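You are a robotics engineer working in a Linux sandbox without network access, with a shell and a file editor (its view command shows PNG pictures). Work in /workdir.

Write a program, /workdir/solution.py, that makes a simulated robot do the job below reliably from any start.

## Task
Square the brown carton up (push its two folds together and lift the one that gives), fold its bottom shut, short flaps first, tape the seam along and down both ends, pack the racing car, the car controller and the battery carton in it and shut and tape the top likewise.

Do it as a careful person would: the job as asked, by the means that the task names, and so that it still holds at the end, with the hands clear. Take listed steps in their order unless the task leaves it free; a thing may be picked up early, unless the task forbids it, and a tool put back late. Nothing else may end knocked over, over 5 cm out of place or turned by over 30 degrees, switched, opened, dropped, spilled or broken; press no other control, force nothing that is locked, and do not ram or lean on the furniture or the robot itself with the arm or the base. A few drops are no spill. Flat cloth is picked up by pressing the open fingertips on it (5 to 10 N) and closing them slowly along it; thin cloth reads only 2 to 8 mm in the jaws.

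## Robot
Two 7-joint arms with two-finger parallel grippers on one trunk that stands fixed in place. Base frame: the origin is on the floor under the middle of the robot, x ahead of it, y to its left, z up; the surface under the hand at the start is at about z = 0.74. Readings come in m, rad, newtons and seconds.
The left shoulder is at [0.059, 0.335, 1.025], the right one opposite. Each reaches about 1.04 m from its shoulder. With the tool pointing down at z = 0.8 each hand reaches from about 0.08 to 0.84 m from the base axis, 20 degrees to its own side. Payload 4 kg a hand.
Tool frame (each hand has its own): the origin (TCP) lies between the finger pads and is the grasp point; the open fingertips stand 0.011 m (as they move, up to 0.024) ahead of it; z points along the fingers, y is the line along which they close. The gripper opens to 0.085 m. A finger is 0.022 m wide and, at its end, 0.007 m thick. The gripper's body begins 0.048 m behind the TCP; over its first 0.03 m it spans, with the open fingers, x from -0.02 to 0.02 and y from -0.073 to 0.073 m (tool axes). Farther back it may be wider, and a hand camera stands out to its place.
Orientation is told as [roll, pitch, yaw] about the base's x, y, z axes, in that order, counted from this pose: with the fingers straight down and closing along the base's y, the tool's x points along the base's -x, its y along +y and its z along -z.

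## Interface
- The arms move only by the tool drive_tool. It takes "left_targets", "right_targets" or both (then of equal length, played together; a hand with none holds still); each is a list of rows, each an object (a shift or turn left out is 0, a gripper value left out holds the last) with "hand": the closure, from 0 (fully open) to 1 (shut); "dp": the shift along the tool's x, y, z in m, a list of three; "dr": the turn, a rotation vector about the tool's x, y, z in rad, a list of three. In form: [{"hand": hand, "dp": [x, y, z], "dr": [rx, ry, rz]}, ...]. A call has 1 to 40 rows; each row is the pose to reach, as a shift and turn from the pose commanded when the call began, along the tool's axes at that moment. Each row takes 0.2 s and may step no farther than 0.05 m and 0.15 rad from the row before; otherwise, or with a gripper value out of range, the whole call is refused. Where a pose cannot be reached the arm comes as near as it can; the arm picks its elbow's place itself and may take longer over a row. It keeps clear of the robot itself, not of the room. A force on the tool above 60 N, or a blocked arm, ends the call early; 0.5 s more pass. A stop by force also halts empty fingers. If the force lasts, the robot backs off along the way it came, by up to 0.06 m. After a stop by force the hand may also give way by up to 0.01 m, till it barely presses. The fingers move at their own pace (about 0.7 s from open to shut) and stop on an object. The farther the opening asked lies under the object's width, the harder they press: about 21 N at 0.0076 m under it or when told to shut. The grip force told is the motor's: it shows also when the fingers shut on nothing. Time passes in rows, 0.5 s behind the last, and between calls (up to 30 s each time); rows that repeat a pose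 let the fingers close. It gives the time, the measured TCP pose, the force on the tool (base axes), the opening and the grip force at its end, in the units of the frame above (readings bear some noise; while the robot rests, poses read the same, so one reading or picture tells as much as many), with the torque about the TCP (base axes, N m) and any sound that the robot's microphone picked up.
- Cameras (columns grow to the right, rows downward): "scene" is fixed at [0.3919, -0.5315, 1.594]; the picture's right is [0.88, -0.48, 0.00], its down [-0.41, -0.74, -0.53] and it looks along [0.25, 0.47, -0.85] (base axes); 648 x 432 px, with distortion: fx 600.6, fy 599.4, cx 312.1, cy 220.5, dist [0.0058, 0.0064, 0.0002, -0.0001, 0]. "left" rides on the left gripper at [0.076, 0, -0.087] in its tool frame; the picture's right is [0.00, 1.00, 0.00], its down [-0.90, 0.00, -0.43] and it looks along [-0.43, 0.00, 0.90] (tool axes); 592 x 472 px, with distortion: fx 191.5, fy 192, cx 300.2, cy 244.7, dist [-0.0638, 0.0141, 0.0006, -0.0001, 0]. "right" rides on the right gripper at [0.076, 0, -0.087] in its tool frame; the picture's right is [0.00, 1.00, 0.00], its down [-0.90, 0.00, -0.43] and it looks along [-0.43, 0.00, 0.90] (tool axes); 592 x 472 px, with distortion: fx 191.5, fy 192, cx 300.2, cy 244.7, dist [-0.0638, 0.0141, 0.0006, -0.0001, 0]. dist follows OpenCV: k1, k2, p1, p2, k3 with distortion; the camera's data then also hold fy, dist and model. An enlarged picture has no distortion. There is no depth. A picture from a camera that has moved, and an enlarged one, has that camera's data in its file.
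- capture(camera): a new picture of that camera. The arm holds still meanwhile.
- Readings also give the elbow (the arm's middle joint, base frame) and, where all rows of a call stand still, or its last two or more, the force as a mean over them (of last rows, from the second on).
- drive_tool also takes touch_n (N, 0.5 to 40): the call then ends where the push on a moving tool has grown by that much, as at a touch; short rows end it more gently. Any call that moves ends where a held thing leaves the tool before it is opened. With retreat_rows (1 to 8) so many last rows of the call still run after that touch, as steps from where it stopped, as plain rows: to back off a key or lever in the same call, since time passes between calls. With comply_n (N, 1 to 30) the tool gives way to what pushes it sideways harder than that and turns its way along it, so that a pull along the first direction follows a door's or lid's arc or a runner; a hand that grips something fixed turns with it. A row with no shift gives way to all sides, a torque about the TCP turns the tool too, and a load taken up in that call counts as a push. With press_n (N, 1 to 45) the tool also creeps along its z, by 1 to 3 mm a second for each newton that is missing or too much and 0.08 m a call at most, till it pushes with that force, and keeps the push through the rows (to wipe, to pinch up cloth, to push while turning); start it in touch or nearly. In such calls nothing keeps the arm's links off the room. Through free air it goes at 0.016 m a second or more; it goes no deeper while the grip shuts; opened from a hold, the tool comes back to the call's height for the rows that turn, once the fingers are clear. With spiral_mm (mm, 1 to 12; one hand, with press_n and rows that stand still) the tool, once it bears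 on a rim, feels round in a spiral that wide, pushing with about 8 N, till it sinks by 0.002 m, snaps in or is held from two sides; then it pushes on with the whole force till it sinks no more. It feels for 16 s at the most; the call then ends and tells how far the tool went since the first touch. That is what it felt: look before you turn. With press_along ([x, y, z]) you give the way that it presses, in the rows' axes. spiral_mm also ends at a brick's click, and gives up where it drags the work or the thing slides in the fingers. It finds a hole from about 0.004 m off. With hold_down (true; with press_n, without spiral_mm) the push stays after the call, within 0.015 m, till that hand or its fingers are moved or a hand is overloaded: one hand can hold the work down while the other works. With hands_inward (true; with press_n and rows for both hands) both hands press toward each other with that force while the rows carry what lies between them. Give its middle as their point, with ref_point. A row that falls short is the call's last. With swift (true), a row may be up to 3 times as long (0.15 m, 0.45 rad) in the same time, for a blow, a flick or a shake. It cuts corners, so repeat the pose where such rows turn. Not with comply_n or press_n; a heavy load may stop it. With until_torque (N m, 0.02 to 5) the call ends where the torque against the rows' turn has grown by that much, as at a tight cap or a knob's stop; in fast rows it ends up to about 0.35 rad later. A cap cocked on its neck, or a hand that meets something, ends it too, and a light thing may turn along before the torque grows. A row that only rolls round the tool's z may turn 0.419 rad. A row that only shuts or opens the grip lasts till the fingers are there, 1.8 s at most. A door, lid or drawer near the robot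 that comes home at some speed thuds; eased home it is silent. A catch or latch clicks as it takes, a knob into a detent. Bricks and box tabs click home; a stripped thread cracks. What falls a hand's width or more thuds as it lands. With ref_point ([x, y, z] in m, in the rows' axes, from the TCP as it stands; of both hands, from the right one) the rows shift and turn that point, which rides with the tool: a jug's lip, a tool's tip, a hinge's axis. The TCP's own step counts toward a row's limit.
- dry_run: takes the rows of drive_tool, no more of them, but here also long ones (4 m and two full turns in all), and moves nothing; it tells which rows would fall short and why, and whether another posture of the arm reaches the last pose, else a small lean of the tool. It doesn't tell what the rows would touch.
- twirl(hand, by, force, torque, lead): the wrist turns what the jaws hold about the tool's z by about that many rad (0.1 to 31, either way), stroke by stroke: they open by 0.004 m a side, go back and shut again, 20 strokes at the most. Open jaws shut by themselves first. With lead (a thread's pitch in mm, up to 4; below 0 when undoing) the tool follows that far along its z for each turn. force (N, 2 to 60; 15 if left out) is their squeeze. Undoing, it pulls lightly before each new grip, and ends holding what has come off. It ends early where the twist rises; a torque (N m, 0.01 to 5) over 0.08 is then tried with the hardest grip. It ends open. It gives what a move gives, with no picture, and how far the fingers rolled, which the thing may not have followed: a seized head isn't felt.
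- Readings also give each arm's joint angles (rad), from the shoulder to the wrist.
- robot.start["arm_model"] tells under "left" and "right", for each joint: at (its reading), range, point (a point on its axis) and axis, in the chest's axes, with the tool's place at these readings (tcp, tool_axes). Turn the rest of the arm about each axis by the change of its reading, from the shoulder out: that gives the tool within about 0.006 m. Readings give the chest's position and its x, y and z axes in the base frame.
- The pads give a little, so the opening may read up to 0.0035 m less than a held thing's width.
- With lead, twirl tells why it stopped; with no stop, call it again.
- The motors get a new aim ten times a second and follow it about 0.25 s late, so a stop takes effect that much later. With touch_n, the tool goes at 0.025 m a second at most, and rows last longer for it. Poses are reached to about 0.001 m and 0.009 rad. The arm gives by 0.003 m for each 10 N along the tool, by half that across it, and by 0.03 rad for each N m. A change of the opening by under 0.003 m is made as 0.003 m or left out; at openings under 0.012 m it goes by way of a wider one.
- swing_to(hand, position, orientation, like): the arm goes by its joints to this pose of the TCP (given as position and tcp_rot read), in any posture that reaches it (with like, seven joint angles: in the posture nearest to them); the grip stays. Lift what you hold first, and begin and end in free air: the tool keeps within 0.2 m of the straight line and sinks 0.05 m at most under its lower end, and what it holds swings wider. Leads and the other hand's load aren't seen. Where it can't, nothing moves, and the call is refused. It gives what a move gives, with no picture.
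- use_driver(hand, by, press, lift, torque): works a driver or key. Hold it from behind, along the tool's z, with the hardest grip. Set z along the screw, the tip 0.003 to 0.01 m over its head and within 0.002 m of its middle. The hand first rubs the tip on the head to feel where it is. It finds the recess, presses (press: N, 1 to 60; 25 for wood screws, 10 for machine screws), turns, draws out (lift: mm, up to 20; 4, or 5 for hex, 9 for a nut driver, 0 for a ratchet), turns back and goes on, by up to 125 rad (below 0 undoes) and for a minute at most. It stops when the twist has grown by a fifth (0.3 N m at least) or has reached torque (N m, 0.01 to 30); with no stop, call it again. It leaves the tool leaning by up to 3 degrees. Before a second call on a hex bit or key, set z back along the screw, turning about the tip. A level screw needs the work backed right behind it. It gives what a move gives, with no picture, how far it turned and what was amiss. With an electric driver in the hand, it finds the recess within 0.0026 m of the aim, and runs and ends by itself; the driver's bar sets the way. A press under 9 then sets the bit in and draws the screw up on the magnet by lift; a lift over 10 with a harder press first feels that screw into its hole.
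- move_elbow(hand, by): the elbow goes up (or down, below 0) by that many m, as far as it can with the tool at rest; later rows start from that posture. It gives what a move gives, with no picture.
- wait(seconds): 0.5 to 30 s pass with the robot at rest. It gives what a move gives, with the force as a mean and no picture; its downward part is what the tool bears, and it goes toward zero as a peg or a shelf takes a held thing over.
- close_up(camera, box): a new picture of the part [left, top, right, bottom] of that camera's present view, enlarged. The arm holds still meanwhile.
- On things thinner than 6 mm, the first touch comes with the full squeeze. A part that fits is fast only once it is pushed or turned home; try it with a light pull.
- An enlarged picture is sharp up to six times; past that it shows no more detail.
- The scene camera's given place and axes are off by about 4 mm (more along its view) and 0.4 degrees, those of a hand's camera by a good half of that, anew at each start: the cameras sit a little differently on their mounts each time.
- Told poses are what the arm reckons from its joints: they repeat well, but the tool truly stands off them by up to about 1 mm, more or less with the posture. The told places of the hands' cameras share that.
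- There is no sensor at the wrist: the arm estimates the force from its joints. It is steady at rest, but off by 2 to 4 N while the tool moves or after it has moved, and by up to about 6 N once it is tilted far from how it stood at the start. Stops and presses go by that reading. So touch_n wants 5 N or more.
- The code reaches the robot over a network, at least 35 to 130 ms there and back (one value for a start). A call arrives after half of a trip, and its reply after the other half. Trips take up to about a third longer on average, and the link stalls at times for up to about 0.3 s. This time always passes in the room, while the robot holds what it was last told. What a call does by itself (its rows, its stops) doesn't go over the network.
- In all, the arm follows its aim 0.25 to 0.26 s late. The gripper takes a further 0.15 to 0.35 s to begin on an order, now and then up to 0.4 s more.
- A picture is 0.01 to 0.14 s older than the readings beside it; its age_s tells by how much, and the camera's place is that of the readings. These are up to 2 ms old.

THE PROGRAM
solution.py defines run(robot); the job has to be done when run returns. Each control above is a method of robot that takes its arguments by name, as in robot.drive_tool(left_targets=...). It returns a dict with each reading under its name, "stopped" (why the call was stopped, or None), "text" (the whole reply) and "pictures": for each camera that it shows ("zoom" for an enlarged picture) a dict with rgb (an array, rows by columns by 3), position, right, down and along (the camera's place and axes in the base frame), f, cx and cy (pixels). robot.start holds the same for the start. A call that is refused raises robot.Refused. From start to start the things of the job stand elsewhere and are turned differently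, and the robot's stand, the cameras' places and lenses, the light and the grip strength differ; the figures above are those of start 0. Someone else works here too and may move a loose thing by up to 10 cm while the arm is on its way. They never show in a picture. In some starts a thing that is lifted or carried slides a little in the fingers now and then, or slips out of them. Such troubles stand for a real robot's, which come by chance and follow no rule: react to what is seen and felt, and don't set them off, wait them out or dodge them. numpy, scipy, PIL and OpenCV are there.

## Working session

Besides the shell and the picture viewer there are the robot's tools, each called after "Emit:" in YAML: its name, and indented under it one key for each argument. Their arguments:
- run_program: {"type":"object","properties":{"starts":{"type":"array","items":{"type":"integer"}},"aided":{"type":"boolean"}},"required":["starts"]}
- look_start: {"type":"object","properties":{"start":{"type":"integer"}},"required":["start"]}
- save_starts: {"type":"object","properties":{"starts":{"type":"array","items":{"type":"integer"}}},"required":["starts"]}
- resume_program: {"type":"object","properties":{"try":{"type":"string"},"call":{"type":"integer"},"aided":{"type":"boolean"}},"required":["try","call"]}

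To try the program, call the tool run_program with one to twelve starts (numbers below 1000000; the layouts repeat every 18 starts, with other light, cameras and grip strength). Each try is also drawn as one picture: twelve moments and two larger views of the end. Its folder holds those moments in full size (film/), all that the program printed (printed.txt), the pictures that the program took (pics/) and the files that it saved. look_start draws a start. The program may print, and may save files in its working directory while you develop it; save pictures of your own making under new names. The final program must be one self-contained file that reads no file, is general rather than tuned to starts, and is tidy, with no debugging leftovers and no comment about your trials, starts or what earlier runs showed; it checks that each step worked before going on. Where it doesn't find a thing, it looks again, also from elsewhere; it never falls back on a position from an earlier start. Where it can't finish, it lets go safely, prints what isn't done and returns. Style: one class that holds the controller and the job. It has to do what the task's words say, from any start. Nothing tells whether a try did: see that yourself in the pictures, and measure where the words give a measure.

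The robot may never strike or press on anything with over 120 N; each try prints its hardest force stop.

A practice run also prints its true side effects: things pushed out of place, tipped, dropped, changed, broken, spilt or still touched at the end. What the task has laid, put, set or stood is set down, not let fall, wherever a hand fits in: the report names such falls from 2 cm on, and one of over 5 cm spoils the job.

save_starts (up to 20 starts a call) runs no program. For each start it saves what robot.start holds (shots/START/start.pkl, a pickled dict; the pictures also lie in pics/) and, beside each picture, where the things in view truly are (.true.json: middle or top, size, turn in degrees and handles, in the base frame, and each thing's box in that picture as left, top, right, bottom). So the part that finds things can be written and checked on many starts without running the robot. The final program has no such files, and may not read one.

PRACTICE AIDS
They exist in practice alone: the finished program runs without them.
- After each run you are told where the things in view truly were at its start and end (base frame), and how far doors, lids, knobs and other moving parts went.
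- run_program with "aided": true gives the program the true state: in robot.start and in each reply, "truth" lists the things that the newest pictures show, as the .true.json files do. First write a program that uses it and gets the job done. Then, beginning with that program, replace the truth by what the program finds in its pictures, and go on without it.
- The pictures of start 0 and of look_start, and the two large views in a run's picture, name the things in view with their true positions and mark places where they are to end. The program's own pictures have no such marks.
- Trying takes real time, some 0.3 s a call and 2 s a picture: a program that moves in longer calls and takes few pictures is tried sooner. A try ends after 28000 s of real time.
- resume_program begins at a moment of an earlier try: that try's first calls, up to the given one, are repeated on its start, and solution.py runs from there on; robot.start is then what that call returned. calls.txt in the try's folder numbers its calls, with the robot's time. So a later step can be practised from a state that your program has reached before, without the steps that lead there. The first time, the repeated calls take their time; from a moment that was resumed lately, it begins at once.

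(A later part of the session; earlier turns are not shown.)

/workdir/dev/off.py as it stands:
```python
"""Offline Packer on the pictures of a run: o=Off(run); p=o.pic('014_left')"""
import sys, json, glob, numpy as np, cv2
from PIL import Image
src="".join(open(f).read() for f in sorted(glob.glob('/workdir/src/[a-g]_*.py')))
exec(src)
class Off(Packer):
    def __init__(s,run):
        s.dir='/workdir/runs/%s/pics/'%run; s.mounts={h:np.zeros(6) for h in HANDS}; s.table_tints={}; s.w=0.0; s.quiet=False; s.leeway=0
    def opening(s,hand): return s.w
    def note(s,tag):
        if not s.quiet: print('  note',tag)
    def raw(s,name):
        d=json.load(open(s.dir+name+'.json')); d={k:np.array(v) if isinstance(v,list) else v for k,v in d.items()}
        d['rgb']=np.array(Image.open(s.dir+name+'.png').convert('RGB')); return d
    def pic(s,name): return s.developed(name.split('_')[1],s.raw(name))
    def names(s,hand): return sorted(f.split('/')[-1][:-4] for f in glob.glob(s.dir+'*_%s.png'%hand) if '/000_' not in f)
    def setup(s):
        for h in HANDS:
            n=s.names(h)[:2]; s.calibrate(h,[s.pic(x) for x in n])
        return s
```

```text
truly, at the start (base frame, m): racing car middle [0.557, 0.139, 0.758], turned 8.0 degrees; brown carton inside top [0.525, -0.042, 0.828], turned -139.0 degrees; car controller middle [0.733, 0.003, 0.756], turned 105.0 degrees; battery carton middle [0.844, 0.135, 0.766], turned 151.0 degrees; brown carton back top flap middle [0.487, -0.258, 0.752], turned to 0.0 degrees (shut 90.0, open 0.0); brown carton back wall middle [0.426, -0.187, 0.752], turned to 178.0 degrees (shut 90.0, open 0.0); brown carton right top flap middle [0.458, -0.278, 0.745], turned to -0.0 degrees (shut 90.0, open 0.0); brown carton right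 wall middle [0.399, -0.21, 0.745], turned to 2.0 degrees (shut 90.0, open 0.0); spoiler middle [0.665, 0.255, 0.771], turned -90.0 degrees; brown carton front top flap middle [0.616, -0.146, 0.742], turned to 0.0 degrees (shut 90.0, open 0.0); brown carton back bottom flap middle [0.364, -0.116, 0.752], turned to 0.0 degrees (shut 90.0, open 0.0); lamp bar middle [0.62, 0.328, 0.76], turned -90.0 degrees; brown carton right bottom flap middle [0.34, -0.142, 0.745], turned to -0.0 degrees (shut 90.0, open 0.0); brown carton left top flap middle [0.64, -0.12, 0.749], turned to 0.0 degrees (shut 90.0, open 0.0); brown carton left wall middle [0.581, -0.052, 0.749], turned to 2.0 degrees (shut 90.0, open 0.0); bumper middle [0.62, 0.392, 0.762], turned -90.0 degrees
truly, at the end (base frame, m): brown carton middle [0.473, -0.059, 0.792], turned 19.0 degrees; spoiler middle [0.665, 0.255, 0.771], turned -90.0 degrees; lamp bar middle [0.62, 0.328, 0.76], turned -90.0 degrees; bumper middle [0.62, 0.392, 0.762], turned -90.0 degrees; red tape gun middle [0.618, -0.578, 0.769], turned 8.0 degrees; aerial tube middle [0.7, 0.385, 0.818], turned -90.0 degrees; brown carton back top flap middle [0.511, -0.184, 0.843], turned to 90.2 degrees (shut 90.0, open 0.0); brown carton back wall middle [0.525, -0.225, 0.792], turned to 88.6 degrees (shut 90.0, open 0.0); bumper middle [0.62, 0.442, 0.762], turned -90.0 degrees; brown carton left top flap middle [0.425, -0.169, 0.839], turned to 90.0 degrees (shut 90.0, open 0.0); brown carton front top flap middle [0.487, -0.1, 0.843], turned to 90.3 degrees (shut 90.0, open 0.0); brown carton left wall middle [0.384, -0.182, 0.792], turned to 91.4 degrees (shut 90.0, open 0.0); brown carton right top flap middle [0.573, -0.115, 0.839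], turned to 90.0 degrees (shut 90.0, open 0.0); truck body middle [0.793, 0.335, 0.784], turned -90.0 degrees
truly, parts that move: brown carton back top flap turns from 90 (shut) to 0 (open) degrees: 0 at the start, -1.2 to 90.3 on the way, 90.2 at the end; brown carton back wall turns from 90 (shut) to 0 (open) degrees: 178 at the start, 46.3 to 178 on the way, 88.6 at the end; brown carton right top flap turns from 90 (shut) to 0 (open) degrees: -0 at the start, -0 to 91.3 on the way, 90 at the end; brown carton right wall turns from 90 (shut) to 0 (open) degrees: 2 at the start, 2 to 133.7 on the way, 91.4 at the end; brown carton front top flap turns from 90 (shut) to 0 (open) degrees: 0 at the start, -1.7 to 90.3 on the way, 90.3 at the end; brown carton back bottom flap turns from 90 (shut) to 0 (open) degrees: 0 at the start, -1.4 to 90.3 on the way, 90 at the end; brown carton right bottom flap turns from 90 (shut) to 0 (open) degrees: -0 at the start, -0 to 91.2 on the way, 89.7 at the end; brown carton left top flap turns from 90 (shut) to 0 (open) degrees: 0 at the start, 0 to 91.3 on the way, 90 at the end
The carton is packed and taped.

start 134: the program ran to its end; ended at 727 s after 370 calls; force stops 0; side effects: none; picture: runs/109_start134/film.png
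truly, at the start (base frame, m): racing car middle [0.407, 0.065, 0.758], turned 96.0 degrees; brown carton inside top [0.599, -0.01, 0.828], turned -119.0 degrees; car controller middle [0.515, 0.179, 0.756], turned -117.0 degrees; battery carton middle [0.786, 0.203, 0.766], turned -27.0 degrees; spoiler middle [0.615, 0.355, 0.771], turned -90.0 degrees; brown carton back bottom flap middle [0.475, -0.135, 0.752], turned to 0.0 degrees (shut 90.0, open 0.0); brown carton right bottom flap middle [0.461, -0.168, 0.745], turned to -0.0 degrees (shut 90.0, open 0.0); brown carton left bottom flap middle [0.576, 0.043, 0.749], turned to 0.0 degrees (shut 90.0, open 0.0); brown carton back wall middle [0.557, -0.18, 0.752], turned to 178.0 degrees (shut 90.0, open 0.0); brown carton front bottom flap middle [0.556, 0.014, 0.742], turned to 0.0 degrees (shut 90.0, open 0.0); brown carton right wall middle [0.54, -0.211, 0.745], turned to 2.0 degrees (shut 90.0, open 0.0); lamp bar middle [0.57, 0.428, 0.76], turned -90.0 degrees; brown carton left wall middle [0.655, 0.0, 0.749], turned to 2.0 degrees (shut 90.0, open 0.0); brown carton back top flap middle [0.639, -0.225, 0.752], turned to 0.0 degrees (shut 90.0, open 0.0); aerial tube middle [0.65, 0.485, 0.818], turned -90.0 degrees; brown carton right top flap middle [0.619, -0.254, 0.745], turned to -0.0 degrees (shut 90.0, open 0.0)
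truly, at the end (base frame, m): brown carton middle [0.473, -0.063, 0.792], turned 20.0 degrees; red tape gun middle [0.539, -0.478, 0.769], turned -14.0 degrees; spoiler middle [0.615, 0.355, 0.771], turned -90.0 degrees; lamp bar middle [0.57, 0.428, 0.76], turned -90.0 degrees; brown carton back top flap middle [0.515, -0.187, 0.843], turned to 90.3 degrees (shut 90.0, open 0.0); brown carton back wall middle [0.53, -0.228, 0.792], turned to 89.4 degrees (shut 90.0, open 0.0); brown carton left top flap middle [0.428, -0.173, 0.839], turned to 90.0 degrees (shut 90.0, open 0.0); aerial tube middle [0.65, 0.485, 0.818], turned -90.0 degrees; bumper middle [0.57, 0.492, 0.762], turned -90.0 degrees; brown carton front top flap middle [0.488, -0.104, 0.843], turned to 90.3 degrees (shut 90.0, open 0.0); brown carton left wall middle [0.387, -0.187, 0.792], turned to 90.6 degrees (shut 90.0, open 0.0); bumper middle [0.57, 0.542, 0.762], turned -90.0 degrees; brown carton right top flap middle [0.575, -0.118, 0.839], turned to 90.0 degrees (shut 90.0, open 0.0); truck body middle [0.743, 0.435, 0.784], turned -90.0 degrees
truly, parts that move: brown carton back bottom flap turns from 90 (shut) to 0 (open) degrees: 0 at the start, -1.3 to 90.3 on the way, 90 at the end; brown carton right bottom flap turns from 90 (shut) to 0 (open) degrees: -0 at the start, -0 to 90.8 on the way, 89.7 at the end; brown carton left bottom flap turns from 90 (shut) to 0 (open) degrees: 0 at the start, 0 to 90.7 on the way, 89.7 at the end; brown carton back wall turns from 90 (shut) to 0 (open) degrees: 178 at the start, 45.8 to 178 on the way, 89.4 at the end; brown carton front bottom flap turns from 90 (shut) to 0 (open) degrees: 0 at the start, -1.5 to 90.3 on the way, 90 at the end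; brown carton right wall turns from 90 (shut) to 0 (open) degrees: 2 at the start, 2 to 134.3 on the way, 90.6 at the end; brown carton left wall turns from 90 (shut) to 0 (open) degrees: 2 at the start, 2 to 134.2 on the way, 90.6 at the end; brown carton back top flap turns from 90 (shut) to 0 (open) degrees: 0 at the start, -1.3 to 90.3 on the way, 90.3 at the end
The carton is packed and taped.

start 135: the program ran to its end; ended at 736 s after 366 calls; force stops 0; side effects: none; picture: runs/109_start135/film.png
truly, at the start (base frame, m): racing car middle [0.49, -0.033, 0.758], turned -116.0 degrees; brown carton inside top [0.614, -0.191, 0.828], turned -108.0 degrees; car controller middle [0.821, 0.06, 0.756], turned 111.0 degrees; battery carton middle [0.692, 0.096, 0.766], turned 150.0 degrees; brown carton back bottom flap middle [0.513, -0.336, 0.752], turned to 0.0 degrees (shut 90.0, open 0.0); brown carton back wall middle [0.602, -0.366, 0.752], turned to 178.0 degrees (shut 90.0, open 0.0); brown carton back top flap middle [0.691, -0.396, 0.752], turned to 0.0 degrees (shut 90.0, open 0.0); brown carton front bottom flap middle [0.567, -0.175, 0.742], turned to 0.0 degrees (shut 90.0, open 0.0); brown carton left bottom flap middle [0.582, -0.143, 0.749], turned to 0.0 degrees (shut 90.0, open 0.0); brown carton left wall middle [0.667, -0.172, 0.749], turned to 2.0 degrees (shut 90.0, open 0.0); brown carton front top flap middle [0.745, -0.235, 0.742], turned to 0.0 degrees (shut 90.0, open 0.0); brown carton left top flap middle [0.752, -0.2, 0.749], turned to 0.0 degrees (shut 90.0, open 0.0); red tape gun middle [0.514, -0.572, 0.769], turned -3.0 degrees; spoiler middle [0.615, 0.205, 0.771], turned -90.0 degrees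; lamp bar middle [0.57, 0.278, 0.76], turned -90.0 degrees; carton leaflet middle [0.918, -0.225, 0.873], turned -91.0 degrees
truly, at the end (base frame, m): brown carton middle [0.477, -0.06, 0.792], turned 19.0 degrees; lamp bar middle [0.57, 0.278, 0.76], turned -90.0 degrees; spoiler middle [0.615, 0.205, 0.771], turned -90.0 degrees; bumper middle [0.57, 0.342, 0.762], turned -90.0 degrees; aerial tube middle [0.65, 0.335, 0.818], turned -90.0 degrees; red tape gun middle [0.514, -0.572, 0.769], turned -3.0 degrees; bumper middle [0.57, 0.392, 0.762], turned -90.0 degrees; brown carton back top flap middle [0.518, -0.184, 0.843], turned to 90.2 degrees (shut 90.0, open 0.0); brown carton back wall middle [0.532, -0.225, 0.792], turned to 89.5 degrees (shut 90.0, open 0.0); brown carton left top flap middle [0.43, -0.169, 0.839], turned to 90.0 degrees (shut 90.0, open 0.0); truck body middle [0.743, 0.285, 0.784], turned -90.0 degrees; brown carton front top flap middle [0.491, -0.101, 0.843], turned to 90.3 degrees (shut 90.0, open 0.0); brown carton left wall middle [0.389, -0.183, 0.792], turned to 90.5 degrees (shut 90.0, open 0.0); brown carton right top flap middle [0.578, -0.117, 0.839], turned to 90.0 degrees (shut 90.0, open 0.0)
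truly, parts that move: brown carton back bottom flap turns from 90 (shut) to 0 (open) degrees: 0 at the start, -1.4 to 90.3 on the way, 90 at the end; brown carton back wall turns from 90 (shut) to 0 (open) degrees: 178 at the start, 46 to 178 on the way, 89.5 at the end; brown carton back top flap turns from 90 (shut) to 0 (open) degrees: 0 at the start, -1.2 to 90.3 on the way, 90.2 at the end; brown carton front bottom flap turns from 90 (shut) to 0 (open) degrees: 0 at the start, -1.5 to 90.3 on the way, 90 at the end; brown carton left bottom flap turns from 90 (shut) to 0 (open) degrees: 0 at the start, 0 to 91.1 on the way, 89.7 at the end; brown carton left wall turns from 90 (shut) to 0 (open) degrees: 2 at the start, 2 to 134 on the way, 90.5 at the end; brown carton front top flap turns from 90 (shut) to 0 (open) degrees: 0 at the start, -3.5 to 90.3 on the way, 90.3 at the end; brown carton left top flap turns from 90 (shut) to 0 (open) degrees: 0 at the start, 0 to 90.4 on the way, 90 at the end
The carton is packed and taped.

start 136: the program ran to its end; ended at 702 s after 362 calls; force stops 0; side effects: none; picture: runs/109_start136/film.png
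truly, at the start (base frame, m): brown carton middle [0.651, -0.171, 0.742], turned -93.0 degrees; racing car middle [0.462, -0.02, 0.758], turned 88.0 degrees; brown carton inside top [0.606, -0.168, 0.828], turned -93.0 degrees; car controller middle [0.622, 0.029, 0.756], turned 127.0 degrees; battery carton middle [0.763, 0.071, 0.766], turned 60.0 degrees; brown carton back bottom flap middle [0.547, -0.335, 0.752], turned to 0.0 degrees (shut 90.0, open 0.0); brown carton right bottom flap middle [0.549, -0.37, 0.745], turned to -0.0 degrees (shut 90.0, open 0.0); brown carton back wall middle [0.641, -0.341, 0.752], turned to 178.0 degrees (shut 90.0, open 0.0); brown carton right wall middle [0.639, -0.376, 0.745], turned to 2.0 degrees (shut 90.0, open 0.0); brown carton front bottom flap middle [0.557, -0.165, 0.742], turned to 0.0 degrees (shut 90.0, open 0.0); spoiler middle [0.615, 0.205, 0.771], turned -90.0 degrees; brown carton left bottom flap middle [0.563, -0.131, 0.749], turned to 0.0 degrees (shut 90.0, open 0.0); brown carton back top flap middle [0.734, -0.346, 0.752], turned to 0.0 degrees (shut 90.0, open 0.0); brown carton left wall middle [0.653, -0.136, 0.749], turned to 2.0 degrees (shut 90.0, open 0.0); brown carton right top flap middle [0.728, -0.381, 0.745], turned to -0.0 degrees (shut 90.0, open 0.0); lamp bar middle [0.57, 0.278, 0.76], turned -90.0 degrees
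truly, at the end (base frame, m): brown carton middle [0.477, -0.06, 0.792], turned 18.0 degrees; lamp bar middle [0.57, 0.278, 0.76], turned -90.0 degrees; spoiler middle [0.615, 0.205, 0.771], turned -90.0 degrees; bumper middle [0.57, 0.342, 0.762], turned -90.0 degrees; aerial tube middle [0.65, 0.335, 0.818], turned -90.0 degrees; bumper middle [0.57, 0.392, 0.762], turned -90.0 degrees; red tape gun middle [0.614, -0.534, 0.769], turned 15.0 degrees; brown carton back top flap middle [0.515, -0.185, 0.843], turned to 90.3 degrees (shut 90.0, open 0.0); brown carton back wall middle [0.528, -0.226, 0.792], turned to 89.2 degrees (shut 90.0, open 0.0); brown carton left top flap middle [0.428, -0.167, 0.839], turned to 90.0 degrees (shut 90.0, open 0.0); truck body middle [0.743, 0.285, 0.784], turned -90.0 degrees; brown carton front top flap middle [0.49, -0.101, 0.843], turned to 90.3 degrees (shut 90.0, open 0.0); brown carton left wall middle [0.387, -0.18, 0.792], turned to 90.8 degrees (shut 90.0, open 0.0); brown carton right top flap middle [0.577, -0.118, 0.839], turned to 90.0 degrees (shut 90.0, open 0.0)
truly, parts that move: brown carton back bottom flap turns from 90 (shut) to 0 (open) degrees: 0 at the start, -1.4 to 90.3 on the way, 90 at the end; brown carton right bottom flap turns from 90 (shut) to 0 (open) degrees: -0 at the start, -0 to 91.8 on the way, 89.7 at the end; brown carton back wall turns from 90 (shut) to 0 (open) degrees: 178 at the start, 46 to 178 on the way, 89.2 at the end; brown carton right wall turns from 90 (shut) to 0 (open) degrees: 2 at the start, 2 to 134 on the way, 90.8 at the end; brown carton front bottom flap turns from 90 (shut) to 0 (open) degrees: 0 at the start, -1.5 to 90.3 on the way, 90 at the end; brown carton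 left bottom flap turns from 90 (shut) to 0 (open) degrees: 0 at the start, 0 to 91.8 on the way, 89.7 at the end; brown carton back top flap turns from 90 (shut) to 0 (open) degrees: 0 at the start, -1.2 to 90.3 on the way, 90.3 at the end; brown carton left wall turns from 90 (shut) to 0 (open) degrees: 2 at the start, 2 to 134 on the way, 90.8 at the end
The carton is packed and taped.

start 137: the program ran to its end; ended at 688 s after 358 calls; force stops 0; side effects: none; picture: runs/109_start137/film.png
truly, at the start (base frame, m): brown carton middle [0.637, -0.134, 0.742], turned -123.0 degrees; racing car middle [0.54, 0.094, 0.758], turned -82.0 degrees; brown carton inside top [0.6, -0.11, 0.828], turned -123.0 degrees; car controller middle [0.428, -0.005, 0.756], turned -64.0 degrees; battery carton middle [0.672, 0.124, 0.766], turned -89.0 degrees; brown carton back bottom flap middle [0.466, -0.226, 0.752], turned to 0.0 degrees (shut 90.0, open 0.0); brown carton back wall middle [0.545, -0.277, 0.752], turned to 178.0 degrees (shut 90.0, open 0.0); brown carton right bottom flap middle [0.45, -0.257, 0.745], turned to -0.0 degrees (shut 90.0, open 0.0); brown carton back top flap middle [0.624, -0.328, 0.752], turned to 0.0 degrees (shut 90.0, open 0.0); brown carton front bottom flap middle [0.559, -0.083, 0.742], turned to 0.0 degrees (shut 90.0, open 0.0); spoiler middle [0.615, 0.255, 0.771], turned -90.0 degrees; brown carton left bottom flap middle [0.581, -0.056, 0.749], turned to 0.0 degrees (shut 90.0, open 0.0); brown carton left wall middle [0.656, -0.104, 0.749], turned to 2.0 degrees (shut 90.0, open 0.0); lamp bar middle [0.57, 0.328, 0.76], turned -90.0 degrees; brown carton front top flap middle [0.716, -0.185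, 0.742], turned to 0.0 degrees (shut 90.0, open 0.0); brown carton left top flap middle [0.732, -0.153, 0.749], turned to 0.0 degrees (shut 90.0, open 0.0)
truly, at the end (base frame, m): brown carton middle [0.475, -0.06, 0.792], turned 20.0 degrees; spoiler middle [0.615, 0.255, 0.771], turned -90.0 degrees; lamp bar middle [0.57, 0.328, 0.76], turned -90.0 degrees; aerial tube middle [0.65, 0.385, 0.818], turned -90.0 degrees; bumper middle [0.57, 0.392, 0.762], turned -90.0 degrees; brown carton back top flap middle [0.517, -0.184, 0.843], turned to 90.3 degrees (shut 90.0, open 0.0); red tape gun middle [0.657, -0.523, 0.769], turned 0.0 degrees; brown carton back wall middle [0.532, -0.224, 0.792], turned to 89.0 degrees (shut 90.0, open 0.0); brown carton left top flap middle [0.43, -0.17, 0.839], turned to 90.0 degrees (shut 90.0, open 0.0); brown carton front top flap middle [0.49, -0.101, 0.843], turned to 90.3 degrees (shut 90.0, open 0.0); truck body middle [0.743, 0.335, 0.784], turned -90.0 degrees; brown carton left wall middle [0.389, -0.184, 0.792], turned to 91.0 degrees (shut 90.0, open 0.0); brown carton right top flap middle [0.577, -0.114, 0.839], turned to 90.0 degrees (shut 90.0, open 0.0)
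truly, parts that move: brown carton back bottom flap turns from 90 (shut) to 0 (open) degrees: 0 at the start, -1.4 to 90.3 on the way, 90 at the end; brown carton back wall turns from 90 (shut) to 0 (open) degrees: 178 at the start, 46.3 to 178 on the way, 89 at the end; brown carton right bottom flap turns from 90 (shut) to 0 (open) degrees: -0 at the start, -0 to 91.2 on the way, 89.7 at the end; brown carton back top flap turns from 90 (shut) to 0 (open) degrees: 0 at the start, -1.3 to 90.3 on the way, 90.3 at the end; brown carton front bottom flap turns from 90 (shut) to 0 (open) degrees: 0 at the start, -1.5 to 90.3 on the way, 90 at the end; brown carton left bottom flap turns from 90 (shut) to 0 (open) degrees: 0 at the start, 0 to 90.9 on the way, 89.7 at the end; brown carton left wall turns from 90 (shut) to 0 (open) degrees: 2 at the start, 2 to 133.7 on the way, 91 at the end; brown carton front top flap turns from 90 (shut) to 0 (open) degrees: 0 at the start, -1.9 to 90.3 on the way, 90.3 at the end
The carton is packed and taped.

start 138: the program ran to its end; ended at 725 s after 358 calls; force stops 0; side effects: none; picture: runs/109_start138/film.png
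truly, at the start (base frame, m): racing car middle [0.404, 0.167, 0.758], turned -7.0 degrees; brown carton inside top [0.485, -0.025, 0.828], turned -149.0 degrees; car controller middle [0.655, 0.143, 0.756], turned 49.0 degrees; battery carton middle [0.773, 0.119, 0.766], turned 118.0 degrees; brown carton left top flap middle [0.584, -0.121, 0.749], turned to 0.0 degrees (shut 90.0, open 0.0); brown carton front top flap middle [0.556, -0.143, 0.742], turned to 0.0 degrees (shut 90.0, open 0.0); brown carton left wall middle [0.538, -0.044, 0.749], turned to 2.0 degrees (shut 90.0, open 0.0); brown carton back top flap middle [0.411, -0.231, 0.752], turned to 0.0 degrees (shut 90.0, open 0.0); brown carton back wall middle [0.363, -0.151, 0.752], turned to 178.0 degrees (shut 90.0, open 0.0); brown carton left bottom flap middle [0.491, 0.032, 0.749], turned to 0.0 degrees (shut 90.0, open 0.0); brown carton front bottom flap middle [0.459, 0.017, 0.742], turned to 0.0 degrees (shut 90.0, open 0.0); spoiler middle [0.565, 0.305, 0.771], turned -90.0 degrees; brown carton right top flap middle [0.379, -0.246, 0.745], turned to -0.0 degrees (shut 90.0, open 0.0); brown carton right wall middle [0.332, -0.169, 0.745], turned to 2.0 degrees (shut 90.0, open 0.0); brown carton back bottom flap middle [0.314, -0.071, 0.752], turned to 0.0 degrees (shut 90.0, open 0.0); lamp bar middle [0.52, 0.378, 0.76], turned -90.0 degrees
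truly, at the end (base frame, m): brown carton middle [0.477, -0.061, 0.792], turned 20.0 degrees; spoiler middle [0.565, 0.305, 0.771], turned -90.0 degrees; lamp bar middle [0.52, 0.378, 0.76], turned -90.0 degrees; red tape gun middle [0.577, -0.504, 0.769], turned -12.0 degrees; aerial tube middle [0.6, 0.435, 0.818], turned -90.0 degrees; bumper middle [0.52, 0.442, 0.762], turned -90.0 degrees; brown carton back top flap middle [0.518, -0.185, 0.843], turned to 90.3 degrees (shut 90.0, open 0.0); truck body middle [0.693, 0.385, 0.784], turned -90.0 degrees; brown carton back wall middle [0.532, -0.225, 0.792], turned to 88.7 degrees (shut 90.0, open 0.0); brown carton left top flap middle [0.431, -0.171, 0.839], turned to 90.0 degrees (shut 90.0, open 0.0); bumper middle [0.52, 0.492, 0.762], turned -90.0 degrees; brown carton front top flap middle [0.492, -0.101, 0.843], turned to 90.3 degrees (shut 90.0, open 0.0); brown carton left wall middle [0.39, -0.184, 0.792], turned to 91.3 degrees (shut 90.0, open 0.0); brown carton right top flap middle [0.579, -0.115, 0.839], turned to 90.0 degrees (shut 90.0, open 0.0)
truly, parts that move: brown carton left top flap turns from 90 (shut) to 0 (open) degrees: 0 at the start, 0 to 91.3 on the way, 90 at the end; brown carton front top flap turns from 90 (shut) to 0 (open) degrees: 0 at the start, -1.7 to 90.3 on the way, 90.3 at the end; brown carton left wall turns from 90 (shut) to 0 (open) degrees: 2 at the start, 2 to 133.5 on the way, 91.3 at the end; brown carton back top flap turns from 90 (shut) to 0 (open) degrees: 0 at the start, -1.1 to 90.3 on the way, 90.3 at the end; brown carton back wall turns from 90 (shut) to 0 (open) degrees: 178 at the start, 46.5 to 178 on the way, 88.7 at the end; brown carton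 left bottom flap turns from 90 (shut) to 0 (open) degrees: 0 at the start, 0 to 91.2 on the way, 89.7 at the end; brown carton front bottom flap turns from 90 (shut) to 0 (open) degrees: 0 at the start, -1.5 to 90.3 on the way, 90 at the end; brown carton right top flap turns from 90 (shut) to 0 (open) degrees: -0 at the start, -0.1 to 91.3 on the way, 90 at the end
The carton is packed and taped.

start 139: the program ran to its end; ended at 710 s after 366 calls; force stops 0; side effects: none; picture: runs/109_start139/film.png
truly, at the start (base frame, m): brown carton middle [0.652, -0.14, 0.742], turned -82.0 degrees; racing car middle [0.596, 0.072, 0.758], turned 126.0 degrees; brown carton inside top [0.608, -0.146, 0.828], turned -82.0 degrees; car controller middle [0.718, 0.102, 0.756], turned 115.0 degrees; battery carton middle [0.861, 0.11, 0.766], turned 143.0 degrees; brown carton back bottom flap middle [0.584, -0.322, 0.752], turned to 0.0 degrees (shut 90.0, open 0.0); brown carton front bottom flap middle [0.559, -0.154, 0.742], turned to 0.0 degrees (shut 90.0, open 0.0); brown carton back wall middle [0.677, -0.308, 0.752], turned to 178.0 degrees (shut 90.0, open 0.0); brown carton left bottom flap middle [0.558, -0.118, 0.749], turned to 0.0 degrees (shut 90.0, open 0.0); brown carton left wall middle [0.647, -0.105, 0.749], turned to 2.0 degrees (shut 90.0, open 0.0); brown carton back top flap middle [0.77, -0.294, 0.752], turned to 0.0 degrees (shut 90.0, open 0.0); red tape gun middle [0.591, -0.563, 0.769], turned 28.0 degrees; brown carton front top flap middle [0.745, -0.126, 0.742], turned to 0.0 degrees (shut 90.0, open 0.0); brown carton left top flap middle [0.736, -0.092, 0.749], turned to 0.0 degrees (shut 90.0, open 0.0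); spoiler middle [0.665, 0.255, 0.771], turned -90.0 degrees; lamp bar middle [0.62, 0.328, 0.76], turned -90.0 degrees
truly, at the end (base frame, m): brown carton middle [0.476, -0.059, 0.792], turned 19.0 degrees; spoiler middle [0.665, 0.255, 0.771], turned -90.0 degrees; lamp bar middle [0.62, 0.328, 0.76], turned -90.0 degrees; red tape gun middle [0.592, -0.562, 0.769], turned 29.0 degrees; bumper middle [0.62, 0.392, 0.762], turned -90.0 degrees; aerial tube middle [0.7, 0.385, 0.818], turned -90.0 degrees; brown carton back top flap middle [0.515, -0.183, 0.843], turned to 90.2 degrees (shut 90.0, open 0.0); brown carton back wall middle [0.529, -0.224, 0.792], turned to 89.4 degrees (shut 90.0, open 0.0); bumper middle [0.62, 0.442, 0.762], turned -90.0 degrees; brown carton left top flap middle [0.428, -0.167, 0.839], turned to 90.0 degrees (shut 90.0, open 0.0); brown carton front top flap middle [0.489, -0.1, 0.843], turned to 90.3 degrees (shut 90.0, open 0.0); brown carton left wall middle [0.387, -0.18, 0.792], turned to 90.6 degrees (shut 90.0, open 0.0); brown carton right top flap middle [0.577, -0.116, 0.839], turned to 90.0 degrees (shut 90.0, open 0.0); truck body middle [0.793, 0.335, 0.784], turned -90.0 degrees
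truly, parts that move: brown carton back bottom flap turns from 90 (shut) to 0 (open) degrees: 0 at the start, -1.4 to 90.3 on the way, 90 at the end; brown carton front bottom flap turns from 90 (shut) to 0 (open) degrees: 0 at the start, -1.5 to 90.3 on the way, 90 at the end; brown carton back wall turns from 90 (shut) to 0 (open) degrees: 178 at the start, 46.1 to 178 on the way, 89.4 at the end; brown carton left bottom flap turns from 90 (shut) to 0 (open) degrees: 0 at the start, 0 to 90.7 on the way, 89.7 at the end; brown carton left wall turns from 90 (shut) to 0 (open) degrees: 2 at the start, 2 to 133.9 on the way, 90.6 at the end; brown carton back top flap turns from 90 (shut) to 0 (open) degrees: 0 at the start, -1.3 to 90.3 on the way, 90.2 at the end; brown carton front top flap turns from 90 (shut) to 0 (open) degrees: 0 at the start, -0.5 to 90.3 on the way, 90.3 at the end; brown carton left top flap turns from 90 (shut) to 0 (open) degrees: 0 at the start, 0 to 90.3 on the way, 90 at the end
The carton is packed and taped.

start 140: the program ran to its end; ended at 697 s after 356 calls; force stops 0; side effects: none; picture: runs/109_start140/film.png
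truly, at the start (base frame, m): brown carton middle [0.515, -0.331, 0.742], turned -137.0 degrees; racing car middle [0.476, -0.004, 0.758], turned 29.0 degrees; brown carton inside top [0.485, -0.299, 0.828], turned -137.0 degrees; car controller middle [0.72, 0.024, 0.756], turned -158.0 degrees; battery carton middle [0.691, -0.064, 0.766], turned 147.0 degrees; truck chassis middle [0.583, 0.54, 0.806], turned -90.0 degrees; truck job board middle [0.605, 0.54, 0.763], turned -90.0 degrees; brown carton back wall middle [0.392, -0.448, 0.752], turned to 178.0 degrees (shut 90.0, open 0.0); brown carton back top flap middle [0.457, -0.516, 0.752], turned to 0.0 degrees (shut 90.0, open 0.0); bumper middle [0.52, 0.342, 0.762], turned -90.0 degrees; brown carton right wall middle [0.367, -0.473, 0.745], turned to 2.0 degrees (shut 90.0, open 0.0); brown carton back bottom flap middle [0.328, -0.38, 0.752], turned to 0.0 degrees (shut 90.0, open 0.0); brown carton right top flap middle [0.429, -0.538, 0.745], turned to -0.0 degrees (shut 90.0, open 0.0); aerial tube middle [0.6, 0.285, 0.818], turned -90.0 degrees; brown carton right bottom flap middle [0.305, -0.407, 0.745], turned to -0.0 degrees (shut 90.0, open 0.0); brown carton front top flap middle [0.58, -0.4, 0.742], turned to 0.0 degrees (shut 90.0, open 0.0)
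truly, at the end (base frame, m): brown carton middle [0.474, -0.062, 0.792], turned 19.0 degrees; aerial tube middle [0.6, 0.285, 0.818], turned -90.0 degrees; lamp bar middle [0.52, 0.228, 0.76], turned -90.0 degrees; bumper middle [0.52, 0.292, 0.762], turned -90.0 degrees; spoiler middle [0.565, 0.155, 0.771], turned -90.0 degrees; bumper middle [0.52, 0.342, 0.762], turned -90.0 degrees; truck body middle [0.693, 0.235, 0.784], turned -90.0 degrees; red tape gun middle [0.573, -0.628, 0.769], turned 25.0 degrees; brown carton back top flap middle [0.515, -0.186, 0.843], turned to 90.3 degrees (shut 90.0, open 0.0); brown carton back wall middle [0.528, -0.227, 0.792], turned to 89.5 degrees (shut 90.0, open 0.0); brown carton left top flap middle [0.427, -0.17, 0.839], turned to 90.0 degrees (shut 90.0, open 0.0); brown carton front top flap middle [0.488, -0.102, 0.843], turned to 90.3 degrees (shut 90.0, open 0.0); post stopper middle [0.71, 0.397, 0.761], turned -90.0 degrees; brown carton left wall middle [0.386, -0.183, 0.792], turned to 90.5 degrees (shut 90.0, open 0.0); truck chassis middle [0.583, 0.54, 0.806], turned -90.0 degrees; brown carton right top flap middle [0.576, -0.118, 0.839], turned to 90.0 degrees (shut 90.0, open 0.0)
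truly, parts that move: brown carton back wall turns from 90 (shut) to 0 (open) degrees: 178 at the start, 46.7 to 178 on the way, 89.5 at the end; brown carton back top flap turns from 90 (shut) to 0 (open) degrees: 0 at the start, -0.5 to 90.3 on the way, 90.3 at the end; brown carton right wall turns from 90 (shut) to 0 (open) degrees: 2 at the start, 2 to 133.3 on the way, 90.5 at the end; brown carton back bottom flap turns from 90 (shut) to 0 (open) degrees: 0 at the start, -1.5 to 90.3 on the way, 90 at the end; brown carton right top flap turns from 90 (shut) to 0 (open) degrees: -0 at the start, -0 to 90.2 on the way, 90 at the end; brown carton right bottom flap turns from 90 (shut) to 0 (open) degrees: -0 at the start, -0 to 90.1 on the way, 89.7 at the end; brown carton front top flap turns from 90 (shut) to 0 (open) degrees: 0 at the start, -0.6 to 90.3 on the way, 90.3 at the end; brown carton left top flap turns from 90 (shut) to 0 (open) degrees: 0 at the start, 0 to 90 on the way, 90 at the end
The carton is packed and taped.

start 141: the program ran to its end; ended at 739 s after 397 calls; force stops 0; side effects: none; picture: runs/109_start141/film.png
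truly, at the start (base frame, m): racing car middle [0.47, 0.202, 0.758], turned -168.0 degrees; brown carton inside top [0.556, -0.111, 0.828], turned 172.0 degrees; car controller middle [0.624, 0.055, 0.756], turned 161.0 degrees; battery carton middle [0.689, 0.177, 0.766], turned -81.0 degrees; brown carton front top flap middle [0.536, -0.247, 0.742], turned to 0.0 degrees (shut 90.0, open 0.0); brown carton left top flap middle [0.571, -0.249, 0.749], turned to 0.0 degrees (shut 90.0, open 0.0); brown carton back top flap middle [0.368, -0.223, 0.752], turned to 0.0 degrees (shut 90.0, open 0.0); brown carton left wall middle [0.584, -0.16, 0.749], turned to 2.0 degrees (shut 90.0, open 0.0); brown carton back wall middle [0.382, -0.13, 0.752], turned to 178.0 degrees (shut 90.0, open 0.0); brown carton right top flap middle [0.334, -0.214, 0.745], turned to -0.0 degrees (shut 90.0, open 0.0); brown carton left bottom flap middle [0.597, -0.071, 0.749], turned to 0.0 degrees (shut 90.0, open 0.0); brown carton front bottom flap middle [0.563, -0.062, 0.742], turned to 0.0 degrees (shut 90.0, open 0.0); brown carton back bottom flap middle [0.395, -0.037, 0.752], turned to 0.0 degrees (shut 90.0, open 0.0); spoiler middle [0.665, 0.305, 0.771], turned -90.0 degrees; lamp bar middle [0.62, 0.378, 0.76], turned -90.0 degrees
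truly, at the end (base frame, m): brown carton middle [0.475, -0.062, 0.792], turned 19.0 degrees; spoiler middle [0.665, 0.305, 0.771], turned -90.0 degrees; lamp bar middle [0.62, 0.378, 0.76], turned -90.0 degrees; brown carton back top flap middle [0.519, -0.185, 0.843], turned to 90.3 degrees (shut 90.0, open 0.0); brown carton back wall middle [0.533, -0.225, 0.792], turned to 90.2 degrees (shut 90.0, open 0.0); bumper middle [0.62, 0.442, 0.762], turned -90.0 degrees; brown carton left top flap middle [0.43, -0.17, 0.839], turned to 90.0 degrees (shut 90.0, open 0.0); aerial tube middle [0.7, 0.435, 0.818], turned -90.0 degrees; brown carton front top flap middle [0.489, -0.103, 0.843], turned to 90.3 degrees (shut 90.0, open 0.0); brown carton left wall middle [0.389, -0.184, 0.792], turned to 89.8 degrees (shut 90.0, open 0.0); bumper middle [0.62, 0.492, 0.762], turned -90.0 degrees; brown carton right top flap middle [0.578, -0.117, 0.839], turned to 90.0 degrees (shut 90.0, open 0.0)
truly, parts that move: brown carton front top flap turns from 90 (shut) to 0 (open) degrees: 0 at the start, -1.4 to 90.3 on the way, 90.3 at the end; brown carton left top flap turns from 90 (shut) to 0 (open) degrees: 0 at the start, 0 to 90.8 on the way, 90 at the end; brown carton back top flap turns from 90 (shut) to 0 (open) degrees: 0 at the start, -1.2 to 90.3 on the way, 90.3 at the end; brown carton left wall turns from 90 (shut) to 0 (open) degrees: 2 at the start, 2 to 133.8 on the way, 89.8 at the end; brown carton back wall turns from 90 (shut) to 0 (open) degrees: 178 at the start, 46.2 to 178 on the way, 90.2 at the end; brown carton right top flap turns from 90 (shut) to 0 (open) degrees: -0 at the start, -0.1 to 90.8 on the way, 90 at the end; brown carton left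 bottom flap turns from 90 (shut) to 0 (open) degrees: 0 at the start, 0 to 91.6 on the way, 89.7 at the end; brown carton front bottom flap turns from 90 (shut) to 0 (open) degrees: 0 at the start, -1.5 to 90.3 on the way, 90 at the end
Trouble: the fingers have not closed on the car controller
The carton is packed and taped.
```

```bash
cd /workdir/dev; python3 vf.py 109; cat ../runs/109_start132/printed.txt; grep -n -i "held\|stop" ../runs/109_start132/calls.txt | head
```

```text
Trouble: a move ended early: stopped in row 3 (right hand): the held thing left the tool; the commanded pose is now the measured one
The carton is packed and taped.
```

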